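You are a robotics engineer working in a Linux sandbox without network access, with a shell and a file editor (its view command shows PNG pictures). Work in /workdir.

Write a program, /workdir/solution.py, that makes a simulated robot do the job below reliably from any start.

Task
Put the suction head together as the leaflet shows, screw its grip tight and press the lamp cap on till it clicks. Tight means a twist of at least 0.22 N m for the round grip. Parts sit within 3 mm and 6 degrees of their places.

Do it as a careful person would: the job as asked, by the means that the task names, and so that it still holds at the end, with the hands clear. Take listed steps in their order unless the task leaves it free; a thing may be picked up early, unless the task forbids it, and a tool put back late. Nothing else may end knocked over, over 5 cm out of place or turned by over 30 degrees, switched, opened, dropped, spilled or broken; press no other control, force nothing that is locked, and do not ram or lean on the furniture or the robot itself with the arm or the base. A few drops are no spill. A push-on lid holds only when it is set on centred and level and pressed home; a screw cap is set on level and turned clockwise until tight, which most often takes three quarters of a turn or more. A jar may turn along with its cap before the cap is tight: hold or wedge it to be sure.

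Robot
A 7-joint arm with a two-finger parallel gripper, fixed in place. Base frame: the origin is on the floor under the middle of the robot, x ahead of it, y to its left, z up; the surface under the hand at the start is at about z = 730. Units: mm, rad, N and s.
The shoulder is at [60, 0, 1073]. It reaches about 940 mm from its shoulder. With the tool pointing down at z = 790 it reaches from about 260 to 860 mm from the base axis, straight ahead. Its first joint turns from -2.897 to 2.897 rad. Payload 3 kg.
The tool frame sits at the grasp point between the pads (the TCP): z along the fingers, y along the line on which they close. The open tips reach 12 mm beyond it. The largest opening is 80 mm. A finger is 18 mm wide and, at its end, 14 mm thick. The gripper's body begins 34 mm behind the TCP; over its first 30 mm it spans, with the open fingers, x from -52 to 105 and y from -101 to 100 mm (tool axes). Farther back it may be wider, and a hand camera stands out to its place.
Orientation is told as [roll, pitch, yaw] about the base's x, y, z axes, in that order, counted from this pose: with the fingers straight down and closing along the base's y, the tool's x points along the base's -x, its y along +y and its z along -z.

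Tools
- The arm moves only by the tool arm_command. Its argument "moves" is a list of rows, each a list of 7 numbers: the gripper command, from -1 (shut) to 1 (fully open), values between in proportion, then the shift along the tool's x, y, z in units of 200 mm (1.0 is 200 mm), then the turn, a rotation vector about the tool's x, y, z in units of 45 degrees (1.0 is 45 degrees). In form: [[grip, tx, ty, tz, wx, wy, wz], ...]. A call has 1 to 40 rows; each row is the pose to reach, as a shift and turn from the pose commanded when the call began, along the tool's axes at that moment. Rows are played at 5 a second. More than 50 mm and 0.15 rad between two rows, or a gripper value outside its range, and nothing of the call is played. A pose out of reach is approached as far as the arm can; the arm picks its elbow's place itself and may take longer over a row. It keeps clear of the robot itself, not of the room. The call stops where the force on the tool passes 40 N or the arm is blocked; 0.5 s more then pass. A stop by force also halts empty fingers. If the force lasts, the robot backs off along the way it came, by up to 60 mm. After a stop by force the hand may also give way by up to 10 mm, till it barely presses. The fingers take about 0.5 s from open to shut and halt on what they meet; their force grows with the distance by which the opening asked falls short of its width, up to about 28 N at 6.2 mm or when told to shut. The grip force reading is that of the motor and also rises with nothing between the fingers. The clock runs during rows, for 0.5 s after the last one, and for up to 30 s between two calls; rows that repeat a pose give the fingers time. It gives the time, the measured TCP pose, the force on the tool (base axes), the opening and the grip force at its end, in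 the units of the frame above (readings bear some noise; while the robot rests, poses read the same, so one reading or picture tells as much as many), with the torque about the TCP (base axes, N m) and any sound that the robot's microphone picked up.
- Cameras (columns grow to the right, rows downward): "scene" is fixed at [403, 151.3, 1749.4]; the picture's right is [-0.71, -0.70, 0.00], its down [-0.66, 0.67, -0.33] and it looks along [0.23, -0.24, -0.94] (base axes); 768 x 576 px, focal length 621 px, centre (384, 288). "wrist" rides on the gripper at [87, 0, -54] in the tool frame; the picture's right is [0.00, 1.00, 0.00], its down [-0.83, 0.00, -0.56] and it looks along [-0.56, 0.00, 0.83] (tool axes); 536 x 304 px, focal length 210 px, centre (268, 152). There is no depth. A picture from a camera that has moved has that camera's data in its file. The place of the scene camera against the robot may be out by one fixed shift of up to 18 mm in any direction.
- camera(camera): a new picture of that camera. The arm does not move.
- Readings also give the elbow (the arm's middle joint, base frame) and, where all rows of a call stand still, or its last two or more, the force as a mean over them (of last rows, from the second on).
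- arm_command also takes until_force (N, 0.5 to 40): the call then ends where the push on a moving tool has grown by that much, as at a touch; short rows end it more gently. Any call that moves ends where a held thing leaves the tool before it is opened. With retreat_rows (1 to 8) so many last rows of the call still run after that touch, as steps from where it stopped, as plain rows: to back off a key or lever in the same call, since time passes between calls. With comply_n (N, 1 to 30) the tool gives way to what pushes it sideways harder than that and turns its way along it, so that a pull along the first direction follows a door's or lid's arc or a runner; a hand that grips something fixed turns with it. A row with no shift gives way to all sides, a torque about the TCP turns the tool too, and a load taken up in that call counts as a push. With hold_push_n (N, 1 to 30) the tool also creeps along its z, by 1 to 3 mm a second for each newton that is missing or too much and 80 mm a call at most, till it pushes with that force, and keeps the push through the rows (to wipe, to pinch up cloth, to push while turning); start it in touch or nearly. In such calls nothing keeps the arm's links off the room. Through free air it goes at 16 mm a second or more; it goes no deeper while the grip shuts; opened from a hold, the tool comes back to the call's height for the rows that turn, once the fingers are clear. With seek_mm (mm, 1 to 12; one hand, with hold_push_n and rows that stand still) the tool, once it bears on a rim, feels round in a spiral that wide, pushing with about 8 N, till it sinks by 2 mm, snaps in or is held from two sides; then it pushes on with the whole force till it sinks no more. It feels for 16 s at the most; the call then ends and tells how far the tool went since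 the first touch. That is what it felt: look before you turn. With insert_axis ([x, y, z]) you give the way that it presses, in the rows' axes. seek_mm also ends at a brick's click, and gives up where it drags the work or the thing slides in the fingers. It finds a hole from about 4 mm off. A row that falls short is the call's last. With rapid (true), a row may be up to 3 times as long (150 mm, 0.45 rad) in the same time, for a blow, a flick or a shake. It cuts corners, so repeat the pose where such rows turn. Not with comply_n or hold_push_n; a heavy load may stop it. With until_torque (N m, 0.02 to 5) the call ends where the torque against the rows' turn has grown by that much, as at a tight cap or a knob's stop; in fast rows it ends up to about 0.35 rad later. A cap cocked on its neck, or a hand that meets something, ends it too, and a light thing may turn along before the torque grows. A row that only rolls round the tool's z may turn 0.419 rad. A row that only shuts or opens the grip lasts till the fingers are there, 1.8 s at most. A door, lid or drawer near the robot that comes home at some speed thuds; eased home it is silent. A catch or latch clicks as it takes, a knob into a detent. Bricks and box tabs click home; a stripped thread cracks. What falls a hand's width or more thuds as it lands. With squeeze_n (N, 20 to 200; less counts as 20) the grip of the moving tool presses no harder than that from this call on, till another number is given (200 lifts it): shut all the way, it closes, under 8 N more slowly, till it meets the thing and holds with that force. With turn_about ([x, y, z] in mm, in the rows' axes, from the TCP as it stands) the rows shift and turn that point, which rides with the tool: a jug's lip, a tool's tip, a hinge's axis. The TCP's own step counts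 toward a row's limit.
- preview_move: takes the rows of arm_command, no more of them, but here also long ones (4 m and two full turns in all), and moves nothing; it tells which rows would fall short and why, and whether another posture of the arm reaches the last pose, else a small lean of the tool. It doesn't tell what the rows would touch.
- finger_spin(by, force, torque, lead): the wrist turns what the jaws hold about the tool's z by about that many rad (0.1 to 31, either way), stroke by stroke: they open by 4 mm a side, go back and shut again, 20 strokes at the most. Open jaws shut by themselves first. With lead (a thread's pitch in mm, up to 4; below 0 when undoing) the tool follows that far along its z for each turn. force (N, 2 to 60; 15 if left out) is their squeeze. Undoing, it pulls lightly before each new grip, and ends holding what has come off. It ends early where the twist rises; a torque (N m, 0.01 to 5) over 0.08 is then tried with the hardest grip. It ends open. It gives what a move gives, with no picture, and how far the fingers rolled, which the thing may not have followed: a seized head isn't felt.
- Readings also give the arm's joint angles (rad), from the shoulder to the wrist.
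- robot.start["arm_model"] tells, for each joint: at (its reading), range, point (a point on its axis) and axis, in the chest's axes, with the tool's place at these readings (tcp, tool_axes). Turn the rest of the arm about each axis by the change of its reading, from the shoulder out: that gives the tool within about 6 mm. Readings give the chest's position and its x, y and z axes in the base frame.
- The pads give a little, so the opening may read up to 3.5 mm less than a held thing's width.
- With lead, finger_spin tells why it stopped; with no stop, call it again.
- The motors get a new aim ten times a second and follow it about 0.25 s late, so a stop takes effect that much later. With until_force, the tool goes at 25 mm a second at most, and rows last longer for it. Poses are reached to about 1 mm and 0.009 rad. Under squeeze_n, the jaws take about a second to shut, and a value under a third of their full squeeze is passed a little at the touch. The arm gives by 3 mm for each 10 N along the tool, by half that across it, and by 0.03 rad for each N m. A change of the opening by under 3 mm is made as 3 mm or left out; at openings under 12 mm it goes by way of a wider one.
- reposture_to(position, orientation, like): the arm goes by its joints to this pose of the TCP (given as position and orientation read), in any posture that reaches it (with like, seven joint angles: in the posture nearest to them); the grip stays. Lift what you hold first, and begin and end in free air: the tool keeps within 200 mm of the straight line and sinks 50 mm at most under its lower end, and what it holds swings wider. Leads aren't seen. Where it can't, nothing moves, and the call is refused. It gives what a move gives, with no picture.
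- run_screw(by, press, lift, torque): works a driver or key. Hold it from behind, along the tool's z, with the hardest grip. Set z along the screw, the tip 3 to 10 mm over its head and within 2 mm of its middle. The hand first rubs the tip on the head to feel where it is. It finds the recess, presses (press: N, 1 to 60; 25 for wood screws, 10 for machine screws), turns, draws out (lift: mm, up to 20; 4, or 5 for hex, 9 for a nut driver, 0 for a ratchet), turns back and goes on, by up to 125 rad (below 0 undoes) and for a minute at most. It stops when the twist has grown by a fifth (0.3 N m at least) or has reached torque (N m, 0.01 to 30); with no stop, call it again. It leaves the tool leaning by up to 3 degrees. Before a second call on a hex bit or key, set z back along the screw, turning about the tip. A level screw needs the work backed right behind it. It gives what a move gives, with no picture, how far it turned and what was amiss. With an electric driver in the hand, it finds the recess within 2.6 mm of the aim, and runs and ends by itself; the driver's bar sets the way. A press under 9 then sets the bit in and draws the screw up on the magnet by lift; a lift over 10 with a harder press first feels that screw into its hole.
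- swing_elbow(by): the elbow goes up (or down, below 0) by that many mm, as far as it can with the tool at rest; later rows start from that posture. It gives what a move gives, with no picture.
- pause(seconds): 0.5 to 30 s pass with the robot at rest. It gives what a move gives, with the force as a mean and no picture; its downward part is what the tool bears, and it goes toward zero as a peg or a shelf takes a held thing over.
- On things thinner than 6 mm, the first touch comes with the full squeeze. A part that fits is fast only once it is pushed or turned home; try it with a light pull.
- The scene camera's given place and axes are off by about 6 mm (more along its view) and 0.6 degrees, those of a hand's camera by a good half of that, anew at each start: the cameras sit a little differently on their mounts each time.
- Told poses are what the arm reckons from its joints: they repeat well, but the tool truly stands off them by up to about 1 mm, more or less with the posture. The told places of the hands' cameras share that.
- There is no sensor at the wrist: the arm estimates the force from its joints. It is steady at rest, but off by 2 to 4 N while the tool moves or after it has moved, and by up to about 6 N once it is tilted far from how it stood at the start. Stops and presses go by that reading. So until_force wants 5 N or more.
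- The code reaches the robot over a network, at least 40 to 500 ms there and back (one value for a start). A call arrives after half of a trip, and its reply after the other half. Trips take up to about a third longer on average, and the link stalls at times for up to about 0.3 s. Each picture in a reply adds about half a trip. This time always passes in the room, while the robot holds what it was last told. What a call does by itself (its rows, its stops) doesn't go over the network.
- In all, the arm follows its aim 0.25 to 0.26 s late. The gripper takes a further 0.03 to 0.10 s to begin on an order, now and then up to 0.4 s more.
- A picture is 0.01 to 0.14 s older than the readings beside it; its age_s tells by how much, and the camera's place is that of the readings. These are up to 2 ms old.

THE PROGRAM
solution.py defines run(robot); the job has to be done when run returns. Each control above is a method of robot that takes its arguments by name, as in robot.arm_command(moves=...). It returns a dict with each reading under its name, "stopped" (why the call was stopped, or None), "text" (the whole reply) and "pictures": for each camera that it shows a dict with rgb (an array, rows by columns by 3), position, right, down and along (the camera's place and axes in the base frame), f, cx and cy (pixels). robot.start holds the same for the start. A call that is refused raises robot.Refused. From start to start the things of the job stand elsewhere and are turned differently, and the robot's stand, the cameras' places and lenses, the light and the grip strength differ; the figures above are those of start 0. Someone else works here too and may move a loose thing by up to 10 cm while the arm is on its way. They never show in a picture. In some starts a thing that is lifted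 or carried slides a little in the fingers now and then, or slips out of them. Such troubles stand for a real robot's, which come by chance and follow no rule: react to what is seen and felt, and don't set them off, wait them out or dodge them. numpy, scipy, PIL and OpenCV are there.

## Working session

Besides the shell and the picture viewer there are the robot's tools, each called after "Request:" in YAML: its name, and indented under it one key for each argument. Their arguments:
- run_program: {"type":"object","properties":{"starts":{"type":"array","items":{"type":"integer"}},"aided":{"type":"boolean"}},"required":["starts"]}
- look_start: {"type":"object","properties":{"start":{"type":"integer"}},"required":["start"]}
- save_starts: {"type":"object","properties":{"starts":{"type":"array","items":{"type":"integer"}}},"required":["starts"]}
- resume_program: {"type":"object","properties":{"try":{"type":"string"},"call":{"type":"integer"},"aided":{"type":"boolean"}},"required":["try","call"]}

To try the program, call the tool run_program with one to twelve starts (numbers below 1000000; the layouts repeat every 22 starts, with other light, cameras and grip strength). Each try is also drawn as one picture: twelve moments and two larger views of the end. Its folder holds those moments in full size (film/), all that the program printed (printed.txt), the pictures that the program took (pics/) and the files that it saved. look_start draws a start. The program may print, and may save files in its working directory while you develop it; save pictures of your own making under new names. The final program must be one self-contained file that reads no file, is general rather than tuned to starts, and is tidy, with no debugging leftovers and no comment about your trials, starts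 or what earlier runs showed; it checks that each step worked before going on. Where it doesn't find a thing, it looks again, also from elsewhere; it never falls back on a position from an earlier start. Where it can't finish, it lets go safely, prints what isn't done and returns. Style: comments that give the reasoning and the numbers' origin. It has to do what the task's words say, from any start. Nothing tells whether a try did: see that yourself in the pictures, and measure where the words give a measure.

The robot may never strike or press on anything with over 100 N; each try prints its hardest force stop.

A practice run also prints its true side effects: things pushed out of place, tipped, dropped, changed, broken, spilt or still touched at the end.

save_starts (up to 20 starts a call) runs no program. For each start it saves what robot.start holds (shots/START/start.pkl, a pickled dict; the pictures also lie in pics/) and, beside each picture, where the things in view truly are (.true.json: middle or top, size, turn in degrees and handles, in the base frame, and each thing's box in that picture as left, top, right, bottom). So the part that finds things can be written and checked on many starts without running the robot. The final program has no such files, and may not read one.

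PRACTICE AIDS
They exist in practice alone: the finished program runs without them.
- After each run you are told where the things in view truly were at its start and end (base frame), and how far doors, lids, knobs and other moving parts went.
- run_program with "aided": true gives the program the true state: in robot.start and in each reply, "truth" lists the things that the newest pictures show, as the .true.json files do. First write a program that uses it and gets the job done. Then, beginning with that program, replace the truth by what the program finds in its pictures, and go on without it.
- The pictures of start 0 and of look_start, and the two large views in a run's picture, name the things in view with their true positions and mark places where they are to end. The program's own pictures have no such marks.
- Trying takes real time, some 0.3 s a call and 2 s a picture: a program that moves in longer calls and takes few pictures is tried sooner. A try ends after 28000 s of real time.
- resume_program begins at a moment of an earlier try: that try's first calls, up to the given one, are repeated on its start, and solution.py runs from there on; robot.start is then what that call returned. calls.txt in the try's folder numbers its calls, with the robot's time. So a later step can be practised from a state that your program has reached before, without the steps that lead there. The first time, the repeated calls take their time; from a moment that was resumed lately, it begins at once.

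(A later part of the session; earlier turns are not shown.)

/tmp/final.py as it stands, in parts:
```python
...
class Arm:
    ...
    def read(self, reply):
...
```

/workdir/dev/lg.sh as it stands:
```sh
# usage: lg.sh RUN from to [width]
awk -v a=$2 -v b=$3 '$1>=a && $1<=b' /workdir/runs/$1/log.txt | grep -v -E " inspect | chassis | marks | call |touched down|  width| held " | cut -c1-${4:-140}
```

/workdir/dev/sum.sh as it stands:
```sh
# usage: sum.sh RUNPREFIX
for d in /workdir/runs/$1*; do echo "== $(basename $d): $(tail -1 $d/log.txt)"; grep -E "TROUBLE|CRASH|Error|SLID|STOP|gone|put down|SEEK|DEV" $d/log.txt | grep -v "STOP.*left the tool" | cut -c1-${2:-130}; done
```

```bash
cd /workdir; sed -n 1,190p src/30_shapes.py; cat dev/final.py; python3 dev/final.py /tmp/final.py; wc /tmp/final.py; grep -n "dbg\|print(\|open(\|truth" /tmp/final.py; python3 -m pyflakes /tmp/final.py 2>&1 | head
```

```text
# ----------------------------------------------------------------------------------------------
# Shapes: every thing is a few rods and boxes in its own frame, with the origin under its middle.
# ----------------------------------------------------------------------------------------------

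def spread(low, high, gap):
    """Middles of equal steps of about that gap, and the step's length."""
    count = max(1, int(round((high - low) / gap)))
    return low + (np.arange(count) + 0.5) * (high - low) / count, (high - low) / count


def slab(origin, rays, low, high):
    """Where rays enter and leave the space between two planes, as multiples of the rays."""
    rays = np.where(np.abs(rays) < 1e-9, 1e-9, rays)
    a, b = (low - origin) / rays, (high - origin) / rays
    return np.minimum(a, b), np.maximum(a, b)


class Rod:
    """An upright cylinder. One of no height is a mark on a face, such as a hole's mouth."""

    def __init__(self, radius, z0, z1, colour, x=0.0, top=None):
        self.radius, self.colour, self.top = radius, colour, top or colour
        self.flat = z1 == z0
        z0, z1 = (z0 - 0.1, z1 + 0.1) if self.flat else (z0, z1)
        self.axis = np.array([x, 0.0, 0.0])
        self.low, self.high = np.array([x - radius, -radius, z0]), np.array([x + radius, radius, z1])
        self.foot = max(z0, 1.5)                # every part's foot has a chamfer of that height

    def ring(self, count):
        angles = (np.arange(count) + 0.5) * 2 * np.pi / count
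        return np.stack([np.cos(angles), np.sin(angles), 0 * angles], 1)

    def corners(self):
        return np.vstack([self.axis + self.radius * self.ring(16) + z * UP
                          for z in (self.low[2], self.high[2])])

    def faces(self, gap):
        """Yields (points, normals, area for each point, colour)."""
        out = self.ring(max(6, int(2 * np.pi * self.radius / gap)))
        heights, step = spread(self.low[2], self.high[2], gap)
        for z in [] if self.flat else heights:
            yield (self.axis + self.radius * out + z * UP, out,
                   2 * np.pi * self.radius * step / len(out), self.colour)
        radii, step = spread(0, self.radius, gap)
        for r in radii:
            out = self.ring(max(3, int(2 * np.pi * r / gap)))
            for z, side, colour in ((self.low[2], -1, self.colour), (self.high[2], 1, self.top)):
                yield (self.axis + r * out + z * UP, 0 * out + side * UP,
                       2 * np.pi * r * step / len(out), colour)

    def edges(self, eye, gap):
        """Yields (points, tangents) of the rims and of the outline as seen from the eye."""
        out = self.ring(max(20, int(2 * np.pi * self.radius / gap)))
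        for z in [(self.low[2] + self.high[2]) / 2] if self.flat else [self.foot, self.high[2]]:
            yield self.axis + self.radius * out + z * UP, np.cross(UP, out)
        away = eye[:2] - self.axis[:2]
        if not self.flat and norm(away) > 1.5 * self.radius:
            heights = spread(self.foot, self.high[2], gap)[0][:, None] * UP
            for side in (1, -1):
                angle = np.arctan2(away[1], away[0]) + side * np.arccos(self.radius / norm(away))
                foot = self.axis + self.radius * np.array([np.cos(angle), np.sin(angle), 0])
                yield foot + heights, 0 * heights + UP

    def distance(self, points):
        out = np.stack([norm(points[..., :2] - self.axis[:2], axis=-1) - self.radius,
                        np.maximum(self.low[2] - points[..., 2], points[..., 2] - self.high[2])], -1)
        return norm(np.maximum(out, 0), axis=-1) + np.minimum(out.max(-1), 0)

    def crossing(self, origin, rays):
        enter, leave = slab(origin[2], rays[:, 2], self.foot, self.high[2])
        o, d = origin[:2] - self.axis[:2], rays[:, :2]
        a, b = (d * d).sum(1) + 1e-12, d @ o
        root = np.sqrt(np.maximum(b * b - a * (o @ o - self.radius ** 2), 0))
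        return np.maximum(enter, (-b - root) / a), np.minimum(leave, (-b + root) / a)


class Box:
    """A box given by its spans along x, y and z. One of no height is a mark on a face."""

    def __init__(self, xs, ys, zs, colour):
        self.colour = colour
        self.flat = zs[0] == zs[1]
        spans = np.sort([xs, ys, np.add(zs, (-0.1, 0.1)) if self.flat else zs], axis=1).astype(float)
        self.low, self.high = spans[:, 0], spans[:, 1]

    def corners(self):
        return np.array(list(itertools.product(*zip(self.low, self.high))))

    def grid(self, gap, fixed):
        """Points over the axes that are not fixed, and the measure that each stands for."""
        spans = [([fixed[k]], 1) if k in fixed else spread(self.low[k], self.high[k], gap)
                 for k in range(3)]
        points = np.stack(np.meshgrid(*[s[0] for s in spans]), -1).reshape(-1, 3)
        return points, np.prod([s[1] for s in spans])

    def faces(self, gap):
        for k in [2] if self.flat else range(3):
            for side, bound in ((-1, self.low), (1, self.high)):
                points, area = self.grid(gap, {k: bound[k]})
                yield points, 0 * points + side * np.eye(3)[k], area, self.colour

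    def edges(self, eye, gap):
        for k in range(2 if self.flat else 3):
            i, j = [n for n in range(3) if n != k]
            bounds = [(self.low[n], self.high[n]) for n in (i, j)]
            if self.flat:
                bounds[1] = [np.mean(bounds[1])]
            for a, b in itertools.product(*bounds):
                points = self.grid(gap, {i: a, j: b})[0]
                yield points, 0 * points + np.eye(3)[k]

    def distance(self, points):
        out = np.maximum(self.low - points, points - self.high)
        return norm(np.maximum(out, 0), axis=-1) + np.minimum(out.max(-1), 0)

    def crossing(self, origin, rays):
        enter, leave = slab(origin, rays, self.low, self.high)
        return enter.max(1), leave.min(1)


class Plate(Box):
    """A box whose outline has its two top corners rounded by 6 mm."""

    def edges(self, eye, gap):
        for points, tangents in super().edges(eye, gap):
            out = points - np.clip(points, self.low + [0, 6, 0], self.high - [0, 6, 6])
            corner = (np.abs(out[:, 1:]) > 0).all(1)
            points[corner] += 6 * unit(out[corner]) - out[corner]
            keep = ~corner | (tangents[:, 0] == 0)
            tangents[corner] = np.cross([1, 0, 0], unit(out[corner]))
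            yield points[keep], tangents[keep]


class Shape:
    def __init__(self, *solids):
        self.solids = solids
        self.corners = np.vstack([s.corners() for s in solids])
        self.low, self.high = self.corners.min(0), self.corners.max(0)
        self.middle, self.reach = (self.low + self.high) / 2, norm(self.high - self.low) / 2
        self.round = all(isinstance(s, Rod) for s in solids)
        self.colours = {s.colour for s in solids}
        self.skins = {}

    def skin(self, gap):
        """Points on the outer surface with their normals, areas and colours."""
        if gap not in self.skins:
            rows = [(p, n, np.full(len(p), a), np.full(len(p), COLOUR[c]))
                    for s in self.solids for p, n, a, c in s.faces(gap)]
            points, normals, areas, colours = (np.concatenate(r) for r in zip(*rows))
            outer = self.distance(points + 0.05 * normals) > 0
            self.skins[gap] = points[outer], normals[outer], areas[outer], colours[outer]
        return self.skins[gap]

    def crust(self):
        """Points all over the surface and close together on the edges, to test for clashes."""
        gap = 3 + self.reach // 120
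        rims = [points for solid in self.solids for points, _ in solid.edges(solid.low + 99 * UP, gap)]
        return np.vstack([self.skin(7 + self.reach // 60)[0], *rims])

    def distance(self, points):
        return np.min([s.distance(points) for s in self.solids], axis=0)

    def resting_up(self, up):
        """Of the directions that point up when the shape lies on a side, the one nearest to this."""
        if self.round:
            return unit(up * ([0, 0, 1] if abs(up[2]) > 0.7 else [1, 1, 0]))
        return unit(up * np.eye(3)[np.abs(up).argmax()])

    def hides(self, eye, points):
        """Which points have a solid between them and the eye (both in the shape's frame)."""
        rays = points - eye
        slack = 0.8 / norm(rays, axis=1)        # a point on the surface does not hide itself
        hidden = np.zeros(len(points), bool)
        for solid in self.solids:
            if not solid.flat:
                enter, leave = solid.crossing(eye, rays)
                hidden |= np.minimum(leave, 1) - np.maximum(enter, 0) > slack
        return hidden

    def edges(self, eye, gap):
        """The edges that show from the eye: points and tangents."""
        rows = [edge for solid in self.solids for edge in solid.edges(eye, gap)]
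        points, tangents = (np.vstack(r) for r in zip(*rows))
        shown = ~self.hides(eye, points)
        return points[shown], tangents[shown]


# builds the final solution.py: src without 95_dev and without any dbg statement
import glob,re,ast,sys
out=[]
for f in sorted(glob.glob('/workdir/src/[0-9]*.py')):
    if '95_dev' in f: continue
    out+=[l for l in open(f) if not re.match(r'\s*dbg\w*\(',l)]
s=''.join(out); ast.parse(s); assert 'dbg' not in s
open(sys.argv[1] if len(sys.argv)>1 else '/workdir/solution.py','w').write(s)
print(len(out),'lines; longest',max(map(len,out))-1)
2173 lines; longest 110
  2173  13864 110439 /tmp/final.py
2171:        print(f'Stopped: {trouble}. Not done:', ', '.join(step.kind for step in job.todo()))
python3.13: No module named pyflakes
```

```bash
cd /workdir; cat > /tmp/unused.py <<'E'
import ast,re,collections
s=open('/tmp/final.py').read(); t=ast.parse(s)
names=collections.Counter(n.id for n in ast.walk(t) if isinstance(n,ast.Name) and isinstance(n.ctx,ast.Load))
attrs=collections.Counter(n.attr for n in ast.walk(t) if isinstance(n,ast.Attribute) and isinstance(n.ctx,ast.Load))
for n in ast.walk(t):
    if isinstance(n,(ast.FunctionDef,ast.ClassDef)) and not names[n.name] and not attrs[n.name] and not n.name.startswith('__'): print('unused def',n.name)
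    if isinstance(n,ast.Attribute) and isinstance(n.ctx,ast.Store) and not attrs[n.attr]: print('unused attr',n.attr)
    if isinstance(n,ast.FunctionDef):
        st={x.id for x in ast.walk(n) if isinstance(x,ast.Name) and isinstance(x.ctx,ast.Store)}|{a.arg for a in n.args.args}
        ld={x.id for x in ast.walk(n) if isinstance(x,ast.Name) and isinstance(x.ctx,ast.Load)}
        for v in st-ld-{'_','self'}: print('unused local',n.name,v)
for n in t.body:
    if isinstance(n,ast.Assign):
        for x in ast.walk(n.targets[0]):
            if isinstance(x,ast.Name) and not names[x.id] and not attrs[x.id]: print('unused const',x.id)
E
python3 /tmp/unused.py
python3 - <<'E'
import glob,cv2,numpy as np
ims=[]
for r in (113,116,118,120):
    f=sorted(glob.glob(f'/workdir/runs/029_start{r}/o*_seated_cell.jpg'))[-1]
    ims.append(cv2.resize(cv2.imread(f),(804,456)))
for r in (115,):
    fs=sorted(glob.glob(f'/workdir/runs/029_start{r}/o*_review_panel.jpg'))
    ims+= [cv2.resize(cv2.imread(f),(804,456)) for f in (fs[0],fs[-1])]
cv2.imwrite('/workdir/pics/v.png',np.vstack([np.hstack(ims[i:i+2]) for i in (0,2,4)]))
E
```

```text
unused def run
unused local edges eye
```

View /workdir/pics/v.png

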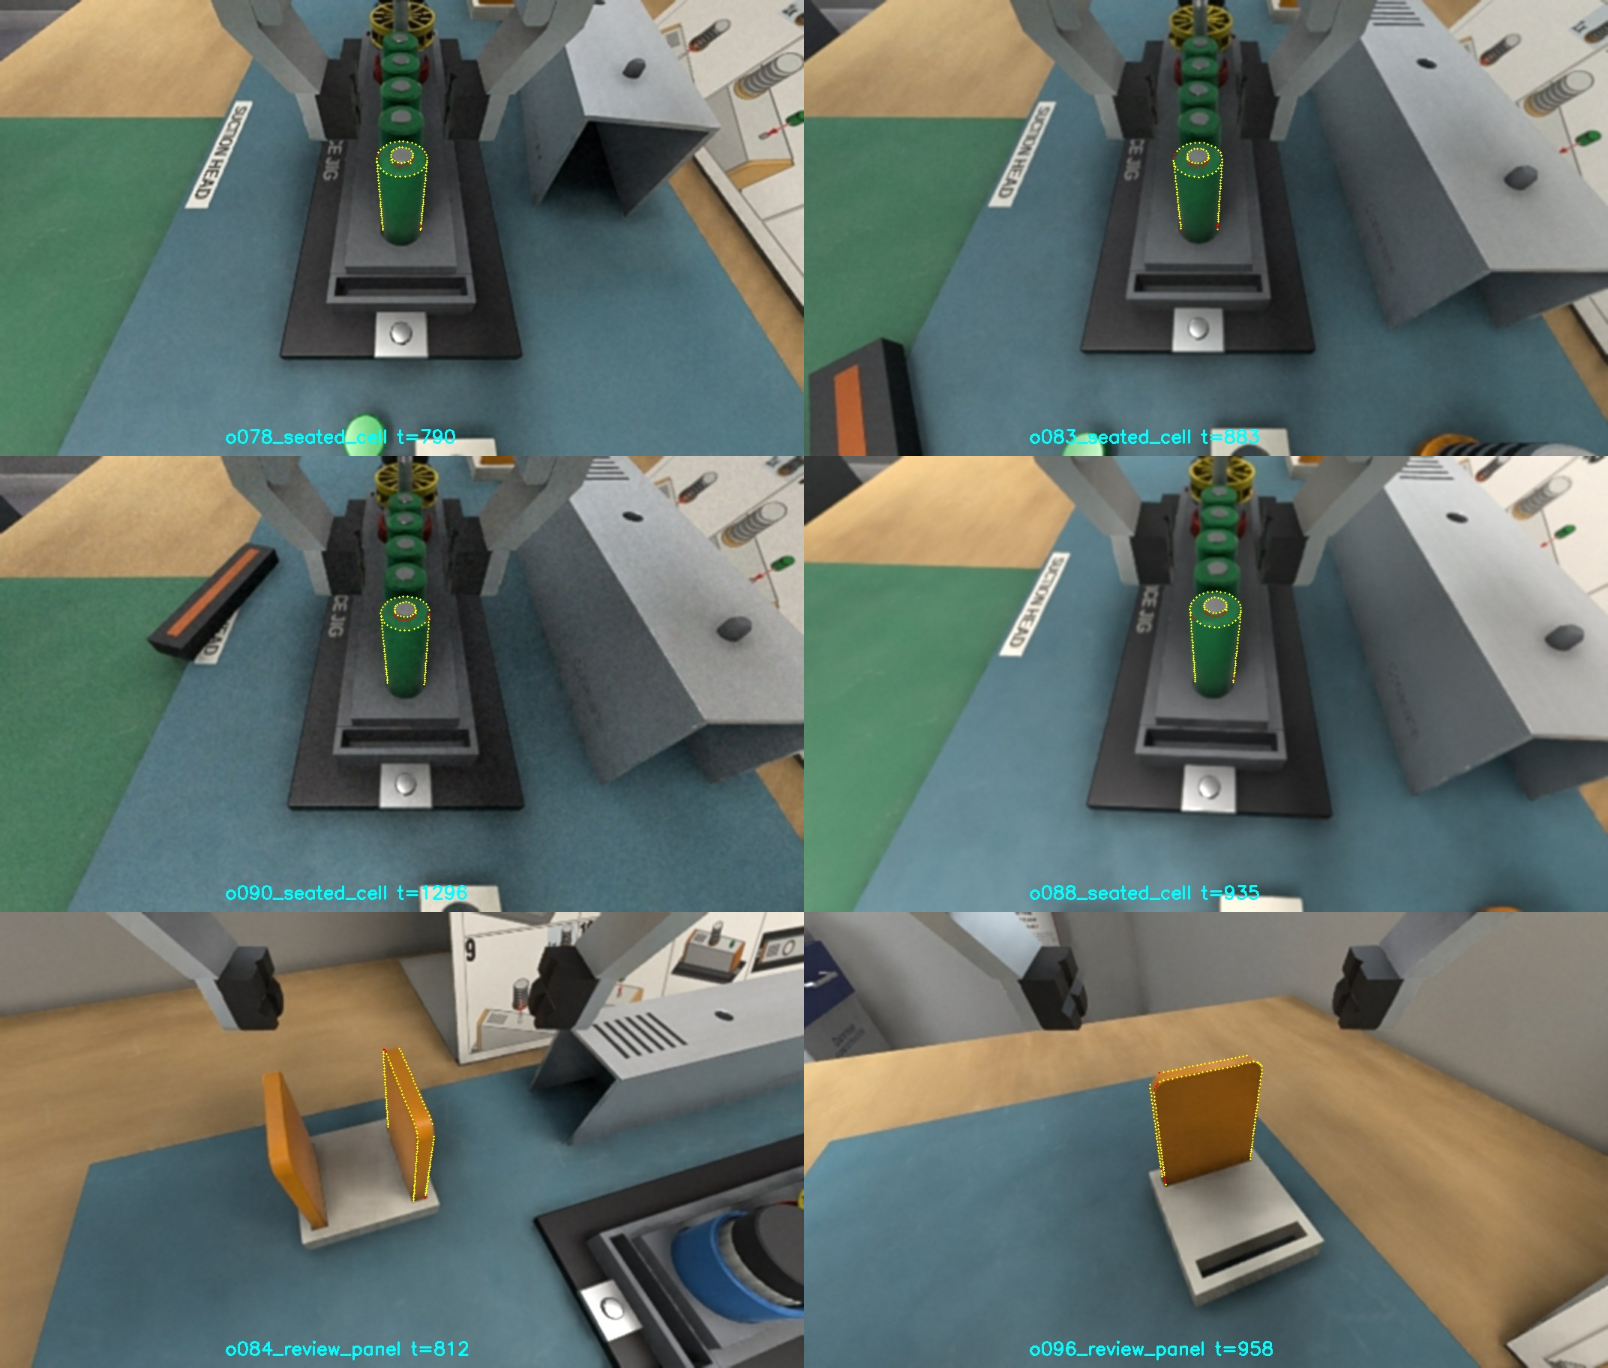

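Request:
run_program:
  starts: [122,123,124,125,126,127,128,129,130,131,145,150]

```text
start 122: the program ran to its end; ended at 1367 s after 777 calls; force stops 0; side effects: none; picture: runs/030_start122/film.png
truly, at the start (base frame, mm): dust cup middle [539.0, 302.0, 759.0], turned -28.0 degrees; filter cartridge middle [684.0, 343.0, 765.0], turned -54.0 degrees; motor mount middle [584.0, 388.0, 752.0], turned 42.0 degrees; fan motor middle [873.0, 212.0, 745.0], turned 90.0 degrees; impeller middle [521.0, 394.0, 744.0], turned 4.0 degrees; battery cell middle [558.0, -84.0, 770.0], turned -167.0 degrees; battery cell middle [617.0, -197.0, 770.0], turned -2.0 degrees; battery cell middle [514.0, -77.0, 770.0], turned -69.0 degrees; battery cell middle [562.0, -332.0, 770.0], turned 21.0 degrees; battery cell middle [660.0, -382.0, 770.0], turned -90.0 degrees; contact bar middle [529.0, -208.0, 744.0], turned 149.0 degrees; end panel middle [752.0, 270.0, 780.0], turned -90.0 degrees; end panel middle [752.0, 210.0, 780.0], turned -90.0 degrees; head cover middle [765.0, -20.0, 775.0], turned -90.0 degrees; round grip middle [801.0, -174.0, 764.0], turned -171.0 degrees; lamp cap middle [582.0, -283.0, 744.0], turned 68.0 degrees
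truly, at the end (base frame, mm): end panel middle [640.0, -118.0, 790.0], turned -90.0 degrees; end panel middle [640.0, 118.0, 790.0], turned -90.0 degrees; head cover middle [640.0, 1.0, 799.0], turned -90.0 degrees; round grip middle [640.0, 13.0, 856.0], turned 180.0 degrees; lamp cap middle [640.0, -74.0, 837.0], turned 88.0 degrees; suction head chassis middle [640.0, 0.0, 793.0], turned -90.0 degrees; suction head kit board middle [660.0, 0.0, 742.0], turned -90.0 degrees; suction head leaflet middle [941.0, -110.0, 863.0], turned -91.0 degrees

start 123: the program ran to its end; ended at 1419 s after 844 calls; force stops 0; side effects: none; picture: runs/030_start123/film.png
truly, at the start (base frame, mm): dust cup middle [519.0, 182.0, 759.0], turned -164.0 degrees; filter cartridge middle [704.0, 434.0, 765.0], turned 145.0 degrees; motor mount middle [529.0, 284.0, 752.0], turned -116.0 degrees; fan motor middle [788.0, 431.0, 766.0], turned -87.0 degrees; impeller middle [603.0, 408.0, 744.0], turned 6.0 degrees; battery cell middle [543.0, 8.0, 770.0], turned 92.0 degrees; battery cell middle [549.0, -79.0, 770.0], turned 177.0 degrees; battery cell middle [491.0, -54.0, 763.0], turned 35.0 degrees; battery cell middle [543.0, 52.0, 770.0], turned -50.0 degrees; battery cell middle [660.0, -282.0, 770.0], turned -90.0 degrees; contact bar middle [569.0, -145.0, 744.0], turned 169.0 degrees; end panel middle [752.0, 370.0, 780.0], turned -90.0 degrees; end panel middle [752.0, 310.0, 780.0], turned -90.0 degrees; head cover middle [770.0, 165.0, 775.0], turned 73.0 degrees; round grip middle [769.0, -113.0, 764.0], turned -168.0 degrees; lamp cap middle [635.0, -219.0, 744.0], turned 147.0 degrees
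truly, at the end (base frame, mm): end panel middle [639.0, -18.0, 790.0], turned -90.0 degrees; end panel middle [640.0, 218.0, 790.0], turned -90.0 degrees; head cover middle [640.0, 101.0, 799.0], turned -90.0 degrees; round grip middle [640.0, 113.0, 856.0], turned 166.0 degrees; lamp cap middle [640.0, 26.0, 837.0], turned 174.0 degrees; suction head chassis middle [640.0, 100.0, 793.0], turned -90.0 degrees; suction head kit board middle [660.0, 100.0, 742.0], turned -90.0 degrees; suction head leaflet middle [943.0, 30.0, 863.0], turned -90.0 degrees

start 124: the program ran to its end; ended at 1549 s after 949 calls; force stops 0; side effects: none; picture: runs/030_start124/film.png
truly, at the start (base frame, mm): dust cup middle [540.0, 183.0, 759.0], turned -16.0 degrees; filter cartridge middle [723.0, 308.0, 765.0], turned 74.0 degrees; motor mount middle [578.0, 317.0, 752.0], turned 175.0 degrees; fan motor middle [663.0, 261.0, 766.0], turned 163.0 degrees; impeller middle [534.0, 90.0, 744.0], turned -164.0 degrees; battery cell middle [467.0, -20.0, 739.0], turned 90.0 degrees; battery cell middle [468.0, -191.0, 739.0], turned -90.0 degrees; battery cell middle [534.0, -187.0, 770.0], turned 69.0 degrees; battery cell middle [506.0, -338.0, 770.0], turned 126.0 degrees; battery cell middle [660.0, -382.0, 770.0], turned -90.0 degrees; contact bar middle [581.0, -263.0, 744.0], turned 17.0 degrees; end panel middle [752.0, 270.0, 780.0], turned -90.0 degrees; end panel middle [752.0, 210.0, 780.0], turned -90.0 degrees; head cover middle [789.0, -27.0, 775.0], turned -84.0 degrees; round grip middle [726.0, -211.0, 764.0], turned -129.0 degrees; lamp cap middle [572.0, -328.0, 744.0], turned 80.0 degrees
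truly, at the end (base frame, mm): end panel middle [640.0, -118.0, 790.0], turned -90.0 degrees; end panel middle [640.0, 118.0, 790.0], turned -90.0 degrees; head cover middle [639.0, 0.0, 799.0], turned -90.0 degrees; round grip middle [640.0, 13.0, 856.0], turned -124.0 degrees; lamp cap middle [640.0, -75.0, 837.0], turned 112.0 degrees; suction head chassis middle [640.0, 0.0, 793.0], turned -90.0 degrees; suction head kit board middle [660.0, 0.0, 742.0], turned -90.0 degrees; suction head leaflet middle [943.0, -70.0, 863.0], turned -90.0 degrees

start 125: the program ran to its end; ended at 1311 s after 758 calls; force stops 0; side effects: none; picture: runs/030_start125/film.png
truly, at the start (base frame, mm): dust cup middle [486.0, 67.0, 756.0], turned 105.0 degrees; filter cartridge middle [757.0, 338.0, 765.0], turned 83.0 degrees; motor mount middle [549.0, 311.0, 752.0], turned -101.0 degrees; fan motor middle [628.0, 283.0, 766.0], turned -48.0 degrees; impeller middle [493.0, 231.0, 743.0], turned 44.0 degrees; battery cell middle [578.0, -336.0, 770.0], turned -96.0 degrees; battery cell middle [510.0, -364.0, 770.0], turned 144.0 degrees; battery cell middle [467.0, -215.0, 739.0], turned -89.0 degrees; battery cell middle [550.0, -208.0, 770.0], turned 6.0 degrees; battery cell middle [636.0, -382.0, 770.0], turned -39.0 degrees; contact bar middle [595.0, -240.0, 744.0], turned -90.0 degrees; end panel middle [752.0, 270.0, 780.0], turned -90.0 degrees; end panel middle [752.0, 210.0, 780.0], turned -90.0 degrees; head cover middle [765.0, -20.0, 775.0], turned -90.0 degrees; round grip middle [724.0, -228.0, 764.0], turned 51.0 degrees; lamp cap middle [556.0, -260.0, 744.0], turned -64.0 degrees
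truly, at the end (base frame, mm): end panel middle [640.0, -119.0, 790.0], turned -90.0 degrees; end panel middle [639.0, 118.0, 790.0], turned -90.0 degrees; head cover middle [640.0, 1.0, 799.0], turned -90.0 degrees; round grip middle [640.0, 13.0, 856.0], turned 52.0 degrees; lamp cap middle [640.0, -74.0, 837.0], turned -35.0 degrees; suction head chassis middle [640.0, 0.0, 793.0], turned -90.0 degrees; suction head kit board middle [660.0, 0.0, 742.0], turned -90.0 degrees; suction head leaflet middle [941.0, -74.0, 863.0], turned -93.0 degrees

start 126: the program ran to its end; ended at 1575 s after 1034 calls; force stops 0; side effects: none; picture: runs/030_start126/film.png
truly, at the start (base frame, mm): dust cup middle [545.0, 310.0, 759.0], turned 89.0 degrees; filter cartridge middle [808.0, 394.0, 765.0], turned 45.0 degrees; motor mount middle [513.0, 372.0, 752.0], turned 27.0 degrees; fan motor middle [671.0, 263.0, 766.0], turned 67.0 degrees; impeller middle [596.0, 374.0, 744.0], turned 82.0 degrees; battery cell middle [519.0, -263.0, 770.0], turned -45.0 degrees; battery cell middle [580.0, -123.0, 770.0], turned 42.0 degrees; battery cell middle [507.0, -181.0, 770.0], turned -35.0 degrees; battery cell middle [518.0, -309.0, 770.0], turned 30.0 degrees; battery cell middle [631.0, -403.0, 739.0], turned -180.0 degrees; contact bar middle [534.0, -19.0, 744.0], turned -79.0 degrees; end panel middle [752.0, 320.0, 780.0], turned -90.0 degrees; end panel middle [752.0, 260.0, 780.0], turned -90.0 degrees; head cover middle [765.0, 30.0, 775.0], turned -90.0 degrees; round grip middle [733.0, -181.0, 764.0], turned 56.0 degrees; lamp cap middle [560.0, -247.0, 744.0], turned 7.0 degrees
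truly, at the end (base frame, mm): end panel middle [641.0, -69.0, 790.0], turned -90.0 degrees; end panel middle [640.0, 166.0, 790.0], turned -90.0 degrees; head cover middle [641.0, 49.0, 799.0], turned -90.0 degrees; round grip middle [640.0, 62.0, 856.0], turned 51.0 degrees; lamp cap middle [641.0, -26.0, 837.0], turned 33.0 degrees; suction head chassis middle [640.0, 49.0, 793.0], turned -90.0 degrees; suction head kit board middle [660.0, 50.0, 742.0], turned -90.0 degrees; suction head leaflet middle [948.0, -78.0, 863.0], turned -91.0 degrees

start 127: the program ran to its end; ended at 1161 s after 798 calls; force stops 0; side effects: none; picture: runs/030_start127/film.png
truly, at the start (base frame, mm): dust cup middle [210.0, 548.0, 756.0], turned 172.0 degrees; filter cartridge middle [426.0, 800.0, 765.0], turned -5.0 degrees; motor mount middle [209.0, 689.0, 752.0], turned -52.0 degrees; fan motor middle [345.0, 660.0, 766.0], turned -144.0 degrees; impeller middle [338.0, 481.0, 744.0], turned 93.0 degrees; battery cell middle [637.0, 183.0, 770.0], turned 161.0 degrees; battery cell middle [579.0, 214.0, 770.0], turned 128.0 degrees; battery cell middle [667.0, 112.0, 770.0], turned -124.0 degrees; battery cell middle [716.0, 179.0, 770.0], turned 149.0 degrees; battery cell middle [816.0, 69.0, 763.0], turned 97.0 degrees; contact bar middle [661.0, 251.0, 744.0], turned -45.0 degrees; end panel middle [412.0, 723.0, 780.0], turned -45.0 degrees; end panel middle [454.0, 680.0, 780.0], turned -45.0 degrees; head cover middle [626.0, 527.0, 775.0], turned -45.0 degrees; round grip middle [817.0, 397.0, 764.0], turned -127.0 degrees; lamp cap middle [507.0, 312.0, 744.0], turned 80.0 degrees
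truly, at the end (base frame, mm): end panel middle [607.0, 369.0, 790.0], turned -45.0 degrees; end panel middle [440.0, 536.0, 790.0], turned -45.0 degrees; head cover middle [523.0, 453.0, 799.0], turned -45.0 degrees; round grip middle [514.0, 462.0, 856.0], turned -86.0 degrees; lamp cap middle [576.0, 400.0, 837.0], turned 135.0 degrees; suction head chassis middle [523.0, 452.0, 793.0], turned -45.0 degrees; suction head kit board middle [537.0, 467.0, 742.0], turned -45.0 degrees; suction head leaflet middle [787.0, 617.0, 863.0], turned -45.0 degrees

start 128: the program ran to its end; ended at 1348 s after 917 calls; force stops 0; side effects: none; picture: runs/030_start128/film.png
truly, at the start (base frame, mm): dust cup middle [589.0, 176.0, 759.0], turned -116.0 degrees; filter cartridge middle [741.0, 436.0, 765.0], turned -149.0 degrees; motor mount middle [589.0, 481.0, 752.0], turned -50.0 degrees; fan motor middle [849.0, 410.0, 766.0], turned 157.0 degrees; impeller middle [575.0, 245.0, 744.0], turned 45.0 degrees; battery cell middle [640.0, -229.0, 770.0], turned -17.0 degrees; battery cell middle [606.0, -187.0, 770.0], turned -144.0 degrees; battery cell middle [510.0, -101.0, 739.0], turned -90.0 degrees; battery cell middle [581.0, -242.0, 770.0], turned 133.0 degrees; battery cell middle [675.0, -276.0, 770.0], turned 67.0 degrees; contact bar middle [645.0, -140.0, 744.0], turned -90.0 degrees; end panel middle [802.0, 370.0, 780.0], turned -90.0 degrees; end panel middle [802.0, 310.0, 780.0], turned -90.0 degrees; head cover middle [819.0, 136.0, 775.0], turned 82.0 degrees; round grip middle [849.0, -48.0, 764.0], turned -138.0 degrees; lamp cap middle [560.0, -35.0, 744.0], turned 56.0 degrees
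truly, at the end (base frame, mm): end panel middle [687.0, 218.0, 790.0], turned 90.0 degrees; end panel middle [689.0, -18.0, 790.0], turned -89.0 degrees; head cover middle [688.0, 101.0, 799.0], turned -90.0 degrees; round grip middle [688.0, 113.0, 856.0], turned -149.0 degrees; lamp cap middle [688.0, 26.0, 837.0], turned 16.0 degrees; suction head chassis middle [688.0, 100.0, 793.0], turned -90.0 degrees; suction head kit board middle [710.0, 100.0, 742.0], turned -90.0 degrees; suction head leaflet middle [993.0, 30.0, 863.0], turned -90.0 degrees

start 129: the program ran to its end; ended at 1454 s after 896 calls; force stops 0; side effects: none; picture: runs/030_start129/film.png
truly, at the start (base frame, mm): dust cup middle [518.0, 229.0, 759.0], turned -132.0 degrees; filter cartridge middle [657.0, 202.0, 765.0], turned 145.0 degrees; motor mount middle [600.0, 348.0, 752.0], turned 22.0 degrees; fan motor middle [761.0, 275.0, 766.0], turned -77.0 degrees; impeller middle [559.0, 137.0, 744.0], turned -70.0 degrees; battery cell middle [565.0, -378.0, 770.0], turned -161.0 degrees; battery cell middle [467.0, -167.0, 739.0], turned 89.0 degrees; battery cell middle [536.0, -149.0, 770.0], turned -129.0 degrees; battery cell middle [558.0, -278.0, 770.0], turned 16.0 degrees; battery cell middle [745.0, -537.0, 763.0], turned -67.0 degrees; contact bar middle [519.0, -335.0, 744.0], turned -177.0 degrees; end panel middle [752.0, 220.0, 780.0], turned -90.0 degrees; end panel middle [752.0, 160.0, 780.0], turned -90.0 degrees; head cover middle [781.0, -1.0, 775.0], turned -101.0 degrees; round grip middle [797.0, -205.0, 764.0], turned 92.0 degrees; lamp cap middle [517.0, -292.0, 744.0], turned -114.0 degrees
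truly, at the end (base frame, mm): end panel middle [639.0, -168.0, 790.0], turned -90.0 degrees; end panel middle [640.0, 67.0, 790.0], turned -90.0 degrees; head cover middle [640.0, -49.0, 799.0], turned -90.0 degrees; round grip middle [640.0, -37.0, 856.0], turned 91.0 degrees; lamp cap middle [640.0, -124.0, 837.0], turned -80.0 degrees; suction head chassis middle [640.0, -50.0, 793.0], turned -90.0 degrees; suction head kit board middle [660.0, -50.0, 742.0], turned -90.0 degrees; suction head leaflet middle [943.0, -120.0, 863.0], turned -90.0 degrees

start 130: the program ran to its end; ended at 1629 s after 1060 calls; force stops 0; side effects: none; picture: runs/030_start130/film.png
truly, at the start (base frame, mm): dust cup middle [596.0, 236.0, 759.0], turned 112.0 degrees; filter cartridge middle [737.0, 366.0, 765.0], turned 144.0 degrees; motor mount middle [567.0, 383.0, 752.0], turned 153.0 degrees; fan motor middle [865.0, 372.0, 745.0], turned -93.0 degrees; impeller middle [494.0, 184.0, 743.0], turned -126.0 degrees; battery cell middle [503.0, -144.0, 770.0], turned 166.0 degrees; battery cell middle [542.0, -101.0, 770.0], turned 25.0 degrees; battery cell middle [535.0, -243.0, 770.0], turned -125.0 degrees; battery cell middle [536.0, -19.0, 770.0], turned -110.0 degrees; battery cell middle [626.0, -351.0, 770.0], turned 136.0 degrees; contact bar middle [594.0, -237.0, 744.0], turned -89.0 degrees; end panel middle [752.0, 320.0, 780.0], turned -90.0 degrees; end panel middle [752.0, 260.0, 780.0], turned -90.0 degrees; head cover middle [765.0, 30.0, 775.0], turned -90.0 degrees; round grip middle [696.0, -195.0, 764.0], turned -120.0 degrees; lamp cap middle [524.0, 15.0, 744.0], turned 11.0 degrees
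truly, at the end (base frame, mm): end panel middle [640.0, -68.0, 790.0], turned -90.0 degrees; end panel middle [640.0, 168.0, 790.0], turned -90.0 degrees; head cover middle [641.0, 50.0, 799.0], turned -90.0 degrees; round grip middle [640.0, 63.0, 856.0], turned -129.0 degrees; lamp cap middle [641.0, -25.0, 837.0], turned 4.0 degrees; suction head chassis middle [640.0, 50.0, 793.0], turned -90.0 degrees; suction head kit board middle [660.0, 50.0, 742.0], turned -90.0 degrees; suction head leaflet middle [950.0, -55.0, 863.0], turned -90.0 degrees

start 131: the program ran to its end; ended at 1566 s after 949 calls; force stops 0; side effects: none; picture: runs/030_start131/film.png
truly, at the start (base frame, mm): dust cup middle [614.0, 288.0, 759.0], turned -134.0 degrees; filter cartridge middle [755.0, 314.0, 765.0], turned -132.0 degrees; motor mount middle [583.0, 354.0, 752.0], turned -93.0 degrees; fan motor middle [698.0, 355.0, 766.0], turned -72.0 degrees; impeller middle [520.0, 330.0, 744.0], turned -129.0 degrees; battery cell middle [528.0, -347.0, 770.0], turned -149.0 degrees; battery cell middle [553.0, -65.0, 770.0], turned -42.0 degrees; battery cell middle [459.0, 0.0, 739.0], turned -88.0 degrees; battery cell middle [588.0, -276.0, 770.0], turned 128.0 degrees; battery cell middle [666.0, -489.0, 763.0], turned 95.0 degrees; contact bar middle [526.0, -190.0, 744.0], turned 112.0 degrees; end panel middle [752.0, 270.0, 780.0], turned -90.0 degrees; end panel middle [752.0, 210.0, 780.0], turned -90.0 degrees; head cover middle [765.0, -20.0, 775.0], turned -90.0 degrees; round grip middle [745.0, -220.0, 764.0], turned -90.0 degrees; lamp cap middle [481.0, -269.0, 738.0], turned -94.0 degrees
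truly, at the end (base frame, mm): end panel middle [639.0, -118.0, 790.0], turned -90.0 degrees; end panel middle [639.0, 118.0, 790.0], turned -90.0 degrees; head cover middle [639.0, 0.0, 799.0], turned -90.0 degrees; round grip middle [640.0, 13.0, 856.0], turned -93.0 degrees; lamp cap middle [639.0, -75.0, 837.0], turned -69.0 degrees; suction head chassis middle [640.0, 0.0, 793.0], turned -90.0 degrees; suction head kit board middle [660.0, 0.0, 742.0], turned -90.0 degrees; suction head leaflet middle [940.0, -69.0, 863.0], turned -91.0 degrees

start 145: the program ran to its end; ended at 1201 s after 834 calls; force stops 0; side effects: none; picture: runs/030_start145/film.png
truly, at the start (base frame, mm): dust cup middle [519.0, 182.0, 759.0], turned -164.0 degrees; filter cartridge middle [704.0, 434.0, 765.0], turned 145.0 degrees; motor mount middle [529.0, 284.0, 752.0], turned -116.0 degrees; fan motor middle [788.0, 431.0, 766.0], turned -87.0 degrees; impeller middle [603.0, 408.0, 744.0], turned 7.0 degrees; battery cell middle [543.0, 8.0, 770.0], turned 92.0 degrees; battery cell middle [549.0, -79.0, 770.0], turned 177.0 degrees; battery cell middle [491.0, -54.0, 763.0], turned 36.0 degrees; battery cell middle [543.0, 52.0, 770.0], turned -50.0 degrees; battery cell middle [660.0, -282.0, 770.0], turned -90.0 degrees; contact bar middle [569.0, -145.0, 744.0], turned 169.0 degrees; end panel middle [752.0, 370.0, 780.0], turned -90.0 degrees; end panel middle [752.0, 310.0, 780.0], turned -90.0 degrees; head cover middle [770.0, 165.0, 775.0], turned 73.0 degrees; round grip middle [769.0, -113.0, 764.0], turned -168.0 degrees; lamp cap middle [635.0, -219.0, 744.0], turned 148.0 degrees
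truly, at the end (base frame, mm): end panel middle [640.0, -18.0, 790.0], turned -90.0 degrees; end panel middle [639.0, 218.0, 790.0], turned -90.0 degrees; head cover middle [639.0, 100.0, 799.0], turned -90.0 degrees; round grip middle [639.0, 113.0, 856.0], turned -169.0 degrees; lamp cap middle [639.0, 25.0, 837.0], turned 173.0 degrees; suction head chassis middle [639.0, 100.0, 793.0], turned -90.0 degrees; suction head kit board middle [660.0, 100.0, 742.0], turned -90.0 degrees; suction head leaflet middle [943.0, 30.0, 863.0], turned -90.0 degrees

start 150: the program ran to its end; ended at 1757 s after 1152 calls; force stops 0; side effects: none; picture: runs/030_start150/film.png
truly, at the start (base frame, mm): dust cup middle [589.0, 176.0, 759.0], turned -116.0 degrees; filter cartridge middle [741.0, 436.0, 765.0], turned -149.0 degrees; motor mount middle [589.0, 481.0, 752.0], turned -50.0 degrees; fan motor middle [849.0, 410.0, 766.0], turned 157.0 degrees; impeller middle [575.0, 245.0, 744.0], turned 45.0 degrees; battery cell middle [640.0, -229.0, 770.0], turned -17.0 degrees; battery cell middle [606.0, -187.0, 770.0], turned -144.0 degrees; battery cell middle [510.0, -101.0, 739.0], turned -90.0 degrees; battery cell middle [581.0, -242.0, 770.0], turned 133.0 degrees; battery cell middle [675.0, -276.0, 770.0], turned 67.0 degrees; contact bar middle [645.0, -140.0, 744.0], turned -90.0 degrees; end panel middle [802.0, 370.0, 780.0], turned -90.0 degrees; end panel middle [802.0, 310.0, 780.0], turned -90.0 degrees; head cover middle [819.0, 136.0, 775.0], turned 82.0 degrees; round grip middle [849.0, -48.0, 764.0], turned -138.0 degrees; lamp cap middle [560.0, -35.0, 744.0], turned 56.0 degrees
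truly, at the end (base frame, mm): end panel middle [690.0, -18.0, 790.0], turned 90.0 degrees; end panel middle [690.0, 218.0, 790.0], turned -90.0 degrees; head cover middle [690.0, 101.0, 799.0], turned -90.0 degrees; round grip middle [690.0, 113.0, 856.0], turned -133.0 degrees; lamp cap middle [690.0, 26.0, 837.0], turned 12.0 degrees; suction head chassis middle [690.0, 100.0, 793.0], turned -90.0 degrees; suction head kit board middle [710.0, 100.0, 742.0], turned -90.0 degrees; suction head leaflet middle [993.0, 30.0, 863.0], turned -90.0 degrees
```

```bash
cd /workdir; sh dev/sum.sh 030 | grep -v "put down\|SLID" | cut -c1-150; for r in runs/030_*; do echo == $r $(grep -c "heard snap\|heard.*click" $r/log.txt) $(grep "twist" $r/log.txt | tail -1); grep "shoved\|drag" $r/log.txt | cut -c1-140; done; grep -h "  seated" runs/029_*/log.txt runs/030_*/log.txt | tr -d '[]' | awk '{split($3,a,","); d=sqrt(a[1]^2+a[2]^2); if (d>1.8 || $4>3 || $5<0.5) print}'
```

```text
== 030_start122: 1366 END real 1769.31 todo 0
330   gone filter@[683.9,343.3,764.9]/0 0.05
== 030_start123: 1418 END real 1938.36 todo 0
1092 TROUBLE grip stopped in row 4: the held thing left the tool; the commanded pose is 
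== 030_start124: 1549 END real 2254.01 todo 0
== 030_start125: 1311 END real 1844.09 todo 0
1286   lowered left -0.81 off [-0.67,0.37] [1.1,-0.6,-1.6] SEEK
== 030_start126: 1574 END real 2169.08 todo 0
521 TROUBLE cell stopped in row 4: the held thing left the tool; the commanded pose is 
593 TROUBLE cell stopped in row 5: the held thing left the tool; the commanded pose is 
836 TROUBLE cell stopped in row 4: the held thing left the tool; the commanded pose is 
1552   lowered left -1.02 off [-1.17,0.32] [0.6,0.1,3.1] SEEK
== 030_start127: 1161 END real 1669.40 todo 0
535 TROUBLE cell stopped in row 5: the held thing left the tool; the commanded pose is 
== 030_start128: 1348 END real 1936.86 todo 0
1143   lowered left 4.67 off [-0.35,-2.1] [5.6,4.0,7.6] SEEK
== 030_start129: 1454 END real 2061.34 todo 0
457 TROUBLE cell the cell does not sit in the jaws as it should
602   lowered left -0.12 off [-2.6,-0.36] [2.4,-1.9,-0.6] SEEK
== 030_start130: 1629 END real 2367.73 todo 0
898 TROUBLE cell the jaws closed to 0 mm on the cell
1000 TROUBLE cell the jaws closed to 0 mm on the cell
1205   gone cap@[625.4,-350.4,743.9]/0 0.14
1608   lowered left -0.25 off [-0.35,0.12] [-0.1,-0.1,1.0] SEEK
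== 030_start131: 1566 END real 2335.65 todo 0
1333   lowered left 5.22 off [-0.06,4.51] [1.2,1.6,6.4] SEEK
1367   lowered left 4.37 off [-4.94,3.4] [-2.4,-0.7,7.1] SEEK
1406   lowered left 6.09 off [-0.99,3.47] [-1.2,3.5,6.9] SEEK
1407 TROUBLE cap the cap does not go in
1542   lowered left -1.27 off [-1.13,-0.32] [0.1,-1.5,-2.2] SEEK
== 030_start145: 1201 END real 1791.88 todo 0
811 TROUBLE panel stopped in row 4: the held thing left the tool; the commanded pose is 
== 030_start150: 1757 END real 2549.82 todo 0
684 TROUBLE cell stopped in row 13: the held thing left the tool; the commanded pose is
732   gone bar@[644.9,-138.9,744.9]/0 0.41
1320 TROUBLE panel stopped in row 5: the held thing left the tool; the commanded pose is 
== runs/030_start122 1 1277 twist 0.53
== runs/030_start123 1 1326 twist 0.46
1060   shoved [1.48,0.1,-1.94]r[-0.0,-0.0,-0.1] 0.42 0.64
1108   shoved [-2.65,-0.2,0.7]r[0.0,0.0,0.0] 0.58 0.67
== runs/030_start124 1 1479 twist 0.58
== runs/030_start125 1 1232 twist 0.63
== runs/030_start126 1 1498 twist 0.35
1440   shoved [-1.38,-0.24,-0.25]r[0.0,-0.0,0.1] 0.63 0.72
== runs/030_start127 1 1087 twist 0.54
== runs/030_start128 1 1275 twist 0.62
1147   shoved [-0.56,-1.93,0.37]r[0.0,0.0,0.3] 0.36 0.83
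1279   shoved [-1.38,0.29,0.49]r[-0.0,-0.0,-0.0] 0.66 0.90
== runs/030_start129 1 1375 twist 0.34
584   shoved [-1.62,-0.41,-0.22]r[0.0,-0.0,0.0] 0.46 0.70
== runs/030_start130 1 1560 twist 0.38
== runs/030_start131 1 1252 twist 0.43
== runs/030_start145 1 1120 twist 0.51
== runs/030_start150 1 1685 twist 0.31
524   seated -1.5,1.02,0.39 1.71 0.65
```

```bash
cd /workdir; echo 130; grep "find.*\(cell\|cap\)" runs/030_start130/log.txt | head -12; sh dev/lg.sh 030_start130 860 1060 150 | grep -v "marks\|call"; sh dev/lg.sh 030_start130 1190 1230 150 | grep -v "marks\|call"; echo 131; sh dev/lg.sh 030_start131 1255 1566 150 | grep -v "marks\|call"
```

```text
130
58   find  cell@[535.8,-18.8,770.7]/0 2733.30 0.69
58   find  cell@[502.6,-143.7,770.6]/0 1623.17 0.72
58   find  cell@[541.8,-100.9,770.6]/0 1287.35 0.76
58   find  cell@[534.5,-242.9,770.4]/0 1212.78 0.75
58   find  cell@[516.1,38.7,745.8]/90 1027.71 0.50
58   find  cap@[625.4,-350.4,743.9]/0 364.13 0.58
651   find  cell@[535.7,-18.9,770.6]/0 1893.79 0.69
698   find  cell@[542.1,-100.8,770.2]/0 1842.40 0.68
744   find  cell@[503.0,-143.7,770.4]/0 2160.39 0.66
788   find  cell@[534.9,-242.6,770.4]/0 1706.69 0.73
836   find  cell@[515.2,41.8,746.2]/90 312.14 0.48
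836   find aloft cell@[515.4,39.8,743.8]/91 385.60 0.49
871   find  cell@[514.6,36.6,746.7]/90 244.46 0.47
871   find aloft cell@[515.7,39.6,739.5]/102 288.44 0.50
871  grasp cell@[514.6,36.6,746.7]/90 pitch 38 at [-9.1,0.0,59.4] w 18 36 yaw 109 tilt 52 gap 3.55 strain 0.76
892   before grip [-0.87,2.68,0.02] 0.38
898 TROUBLE cell the jaws closed to 0 mm on the cell
898 STEP cell 92.00 shaken
916 STEP cell 92.00 
931   find  cell@[513.8,46.7,747.1]/90 452.74 0.52
931   find aloft cell@[516.9,41.1,741.5]/95 522.16 0.46
931  grasp cell@[513.8,46.7,747.1]/90 pitch 38 at [-9.1,0.0,59.4] w 18 36 yaw 105 tilt 52 gap 3.98 strain 0.70
956   before grip [-0.05,-1.65,-0.02] 0.34
971   find  cell@[515.4,38.9,745.9]/90 246.85 0.46
971   find aloft cell@[516.2,38.8,738.7]/102 373.53 0.46
971  grasp cell@[515.4,38.9,745.9]/90 pitch 38 at [-10.0,0.0,31.9] w 18 36 yaw 107 tilt 52 gap 3.59 strain 0.77
996   before grip [-0.66,-0.06,0.0] 0.39
1000 TROUBLE cell the jaws closed to 0 mm on the cell
1000 STEP cell 92.00 shaken
1018 STEP cell 92.00 
1033   find  cell@[514.3,36.3,746.5]/90 234.13 0.42
1033   find aloft cell@[514.4,41.4,737.6]/115 343.72 0.53
1033  grasp cell@[514.4,41.4,737.6]/115 pitch 98 at [-10.4,-0.7,9.2] w 18 36 yaw 103 tilt 17 gap 4.94 strain 0.76
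1054   before grip [1.64,0.2,-0.01] 0.42
1191   seated [0.82,0.61,0.02] 0.77 0.72
1191 STEP bar 50.00 
1205   gone cap@[625.4,-350.4,743.9]/0 0.14
1205   find  bar@[594.0,-236.8,744.8]/0 5468.04 0.86
1205   find  cap@[562.5,-154.9,744.1]/0 805.61 0.84
1205  grasp bar@[594.0,-236.8,744.8]/0 pitch 0 at [0.0,0.0,13.5] w 27 45 yaw 91 tilt 0 gap 3.81 strain 0.66
1212   before grip [0.07,0.41,-0.51] 0.77
1221  seating yaw 89.90 short 0 gap 8.49
131
1256   seated [0.32,-0.28,-0.97] 0.13 0.70
1256 STEP cap 75.00 
1275   find  cap@[480.2,-267.4,735.2]/0 826.28 0.42
1275   find aloft cap@[480.4,-269.8,736.2]/118 758.06 0.46
1275  grasp cap@[480.2,-267.4,735.2]/0 pitch 8 at [0.0,0.0,15.5] w 16 34 yaw 1 tilt 8 gap 9.78 strain 0.66
1288   before grip [0.42,-1.32,0.12] 0.63
1299  seating yaw 45.13 short 0 gap 2.64
1316   lowered left 5.72 off [-0.39,0.04] [-0.5,-1.0,1.6] 
1333   lowered left 5.22 off [-0.06,4.51] [1.2,1.6,6.4] SEEK
1350   lowered left 4.77 off [0.5,0.15] [-0.7,-0.2,1.2] 
1367   lowered left 4.37 off [-4.94,3.4] [-2.4,-0.7,7.1] SEEK
1388   lowered left 7.18 off [-0.97,0.26] [-0.2,-0.4,0.4] 
1406   lowered left 6.09 off [-0.99,3.47] [-1.2,3.5,6.9] SEEK
1407 TROUBLE cap the cap does not go in
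1407 STEP cap 75.00 shaken
1409  put down cap@[598.3,260.4,744.1]/10 yaw 60.00 tilt 7.14
1435 STEP cap 75.00 
1449   find  cap@[598.9,262.7,744.2]/90 965.20 0.68
1449  grasp cap@[598.9,262.7,744.2]/90 pitch 68 at [-8.3,0.0,10.9] w 16 34 yaw 62 tilt 22 gap 7.30 strain 0.93
1466   before grip [-0.1,0.55,0.02] 0.78
1479  put down cap@[598.3,260.4,745.1]/20 yaw 60.00 tilt 47.20
1504   find  cap@[599.1,263.0,742.1]/0 938.69 0.81
1504  grasp cap@[599.1,263.0,742.1]/0 pitch 0 at [0.0,0.0,15.5] w 16 34 yaw 51 tilt 0 gap 13.85 strain 0.61
1514   before grip [-0.02,-0.1,0.07] 0.71
1525  seating yaw 29.92 short 0 gap 3.84
1538   lowered left 0.03 off [-0.78,-0.29] [-0.4,-1.0,-1.3] 
1542    heard snap
1542   lowered left -1.27 off [-1.13,-0.32] [0.1,-1.5,-2.2] SEEK
1546   seated [-0.36,0.92,-1.05] 0.29 0.88
1566 END real 2335.65 todo 0
```

```bash
cd /workdir; sh dev/lg.sh 030_start130 1054 1191 150 | grep -v "marks\|call"; ls runs/030_start130/*.jpg | sed 's/.*\///' | sed -n '78,100p' | tr '\n' ' '; ls runs/030_start131/*cap.jpg | sed 's/.*\///' | tr '\n' ' '
```

```text
1054   before grip [1.64,0.2,-0.01] 0.42
1066  put down cell@[559.7,-129.8,746.8]/90 yaw 90.00 tilt 7.62
1117   find  cell@[640.1,-416.9,756.8]/168 76.15 0.80
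1117   unwind [0.53,0.31,-0.62,2.43,-0.19,0.42,1.59]
1124    reposture [-0.14,0.25,-0.0,1.94,0.01,0.96,-0.8]
1140   find  cell@[626.2,-350.7,770.4]/0 1275.73 0.66
1140   unwind [-0.13,0.88,-0.62,1.49,0.58,0.96,1.02]
1147    reposture [-0.6,0.25,-0.0,1.93,-0.0,0.96,-0.78]
1158   find  cell@[626.2,-350.8,770.4]/0 944.14 0.68
1158  grasp cell@[626.2,-350.8,770.4]/0 pitch 0 at [0.0,0.0,55.7] w 18 36 yaw -5 tilt 0 gap 15 strain 0.31
1164   before grip [-0.17,-0.06,-0.03] 0.73
1172  seating yaw 92.75 short 0 gap 8.00
1187   lowered left 0.56 off [0.05,-0.07] [-1.0,-1.6,0.8] 
1191   seated [0.82,0.61,0.02] 0.77 0.72
1191 STEP bar 50.00 
o078_held_cell.jpg o079_hover_cell.jpg o080_hover_cell.jpg o081_seated_cell.jpg o082_review_cell.jpg o083_review_cell.jpg o084_above_cell.jpg o085_held_cell.jpg o086_hover_cell.jpg o087_hover_cell.jpg o088_seated_cell.jpg o089_review_cell.jpg o090_review_cell.jpg o091_above_cell.jpg o092_review_cell.jpg o093_review_cell.jpg o094_above_cell.jpg o095_review_cell.jpg o096_review_cell.jpg o097_above_cell.jpg o098_review_cell.jpg o099_review_cell.jpg o100_above_cell.jpg o125_review_cap.jpg o126_review_cap.jpg o127_above_cap.jpg o128_held_cap.jpg o129_hover_cap.jpg o130_hover_cap.jpg o131_hover_cap.jpg o132_hover_cap.jpg o133_hover_cap.jpg o134_held_cap.jpg o135_hover_cap.jpg o136_hover_cap.jpg o137_review_cap.jpg o138_review_cap.jpg o139_above_cap.jpg o140_held_cap.jpg o141_review_cap.jpg o142_review_cap.jpg o143_above_cap.jpg o144_held_cap.jpg o145_hover_cap.jpg o146_hover_cap.jpg o147_seated_cap.jpg 
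```

```bash
cd /workdir; python3 - <<'E'
import glob,cv2,numpy as np
def g(r,n): return cv2.resize(cv2.imread(glob.glob(f'/workdir/runs/030_start{r}/o{n:03d}_*.jpg')[0]),(804,456))
ims=[g(130,n) for n in (89,90,91,100)]+[g(131,n) for n in (125,126,127,128)]
cv2.imwrite('/workdir/pics/v.png',np.vstack([np.hstack(ims[i:i+2]) for i in (0,2,4,6)]))
E
```

```text
(no output)
```

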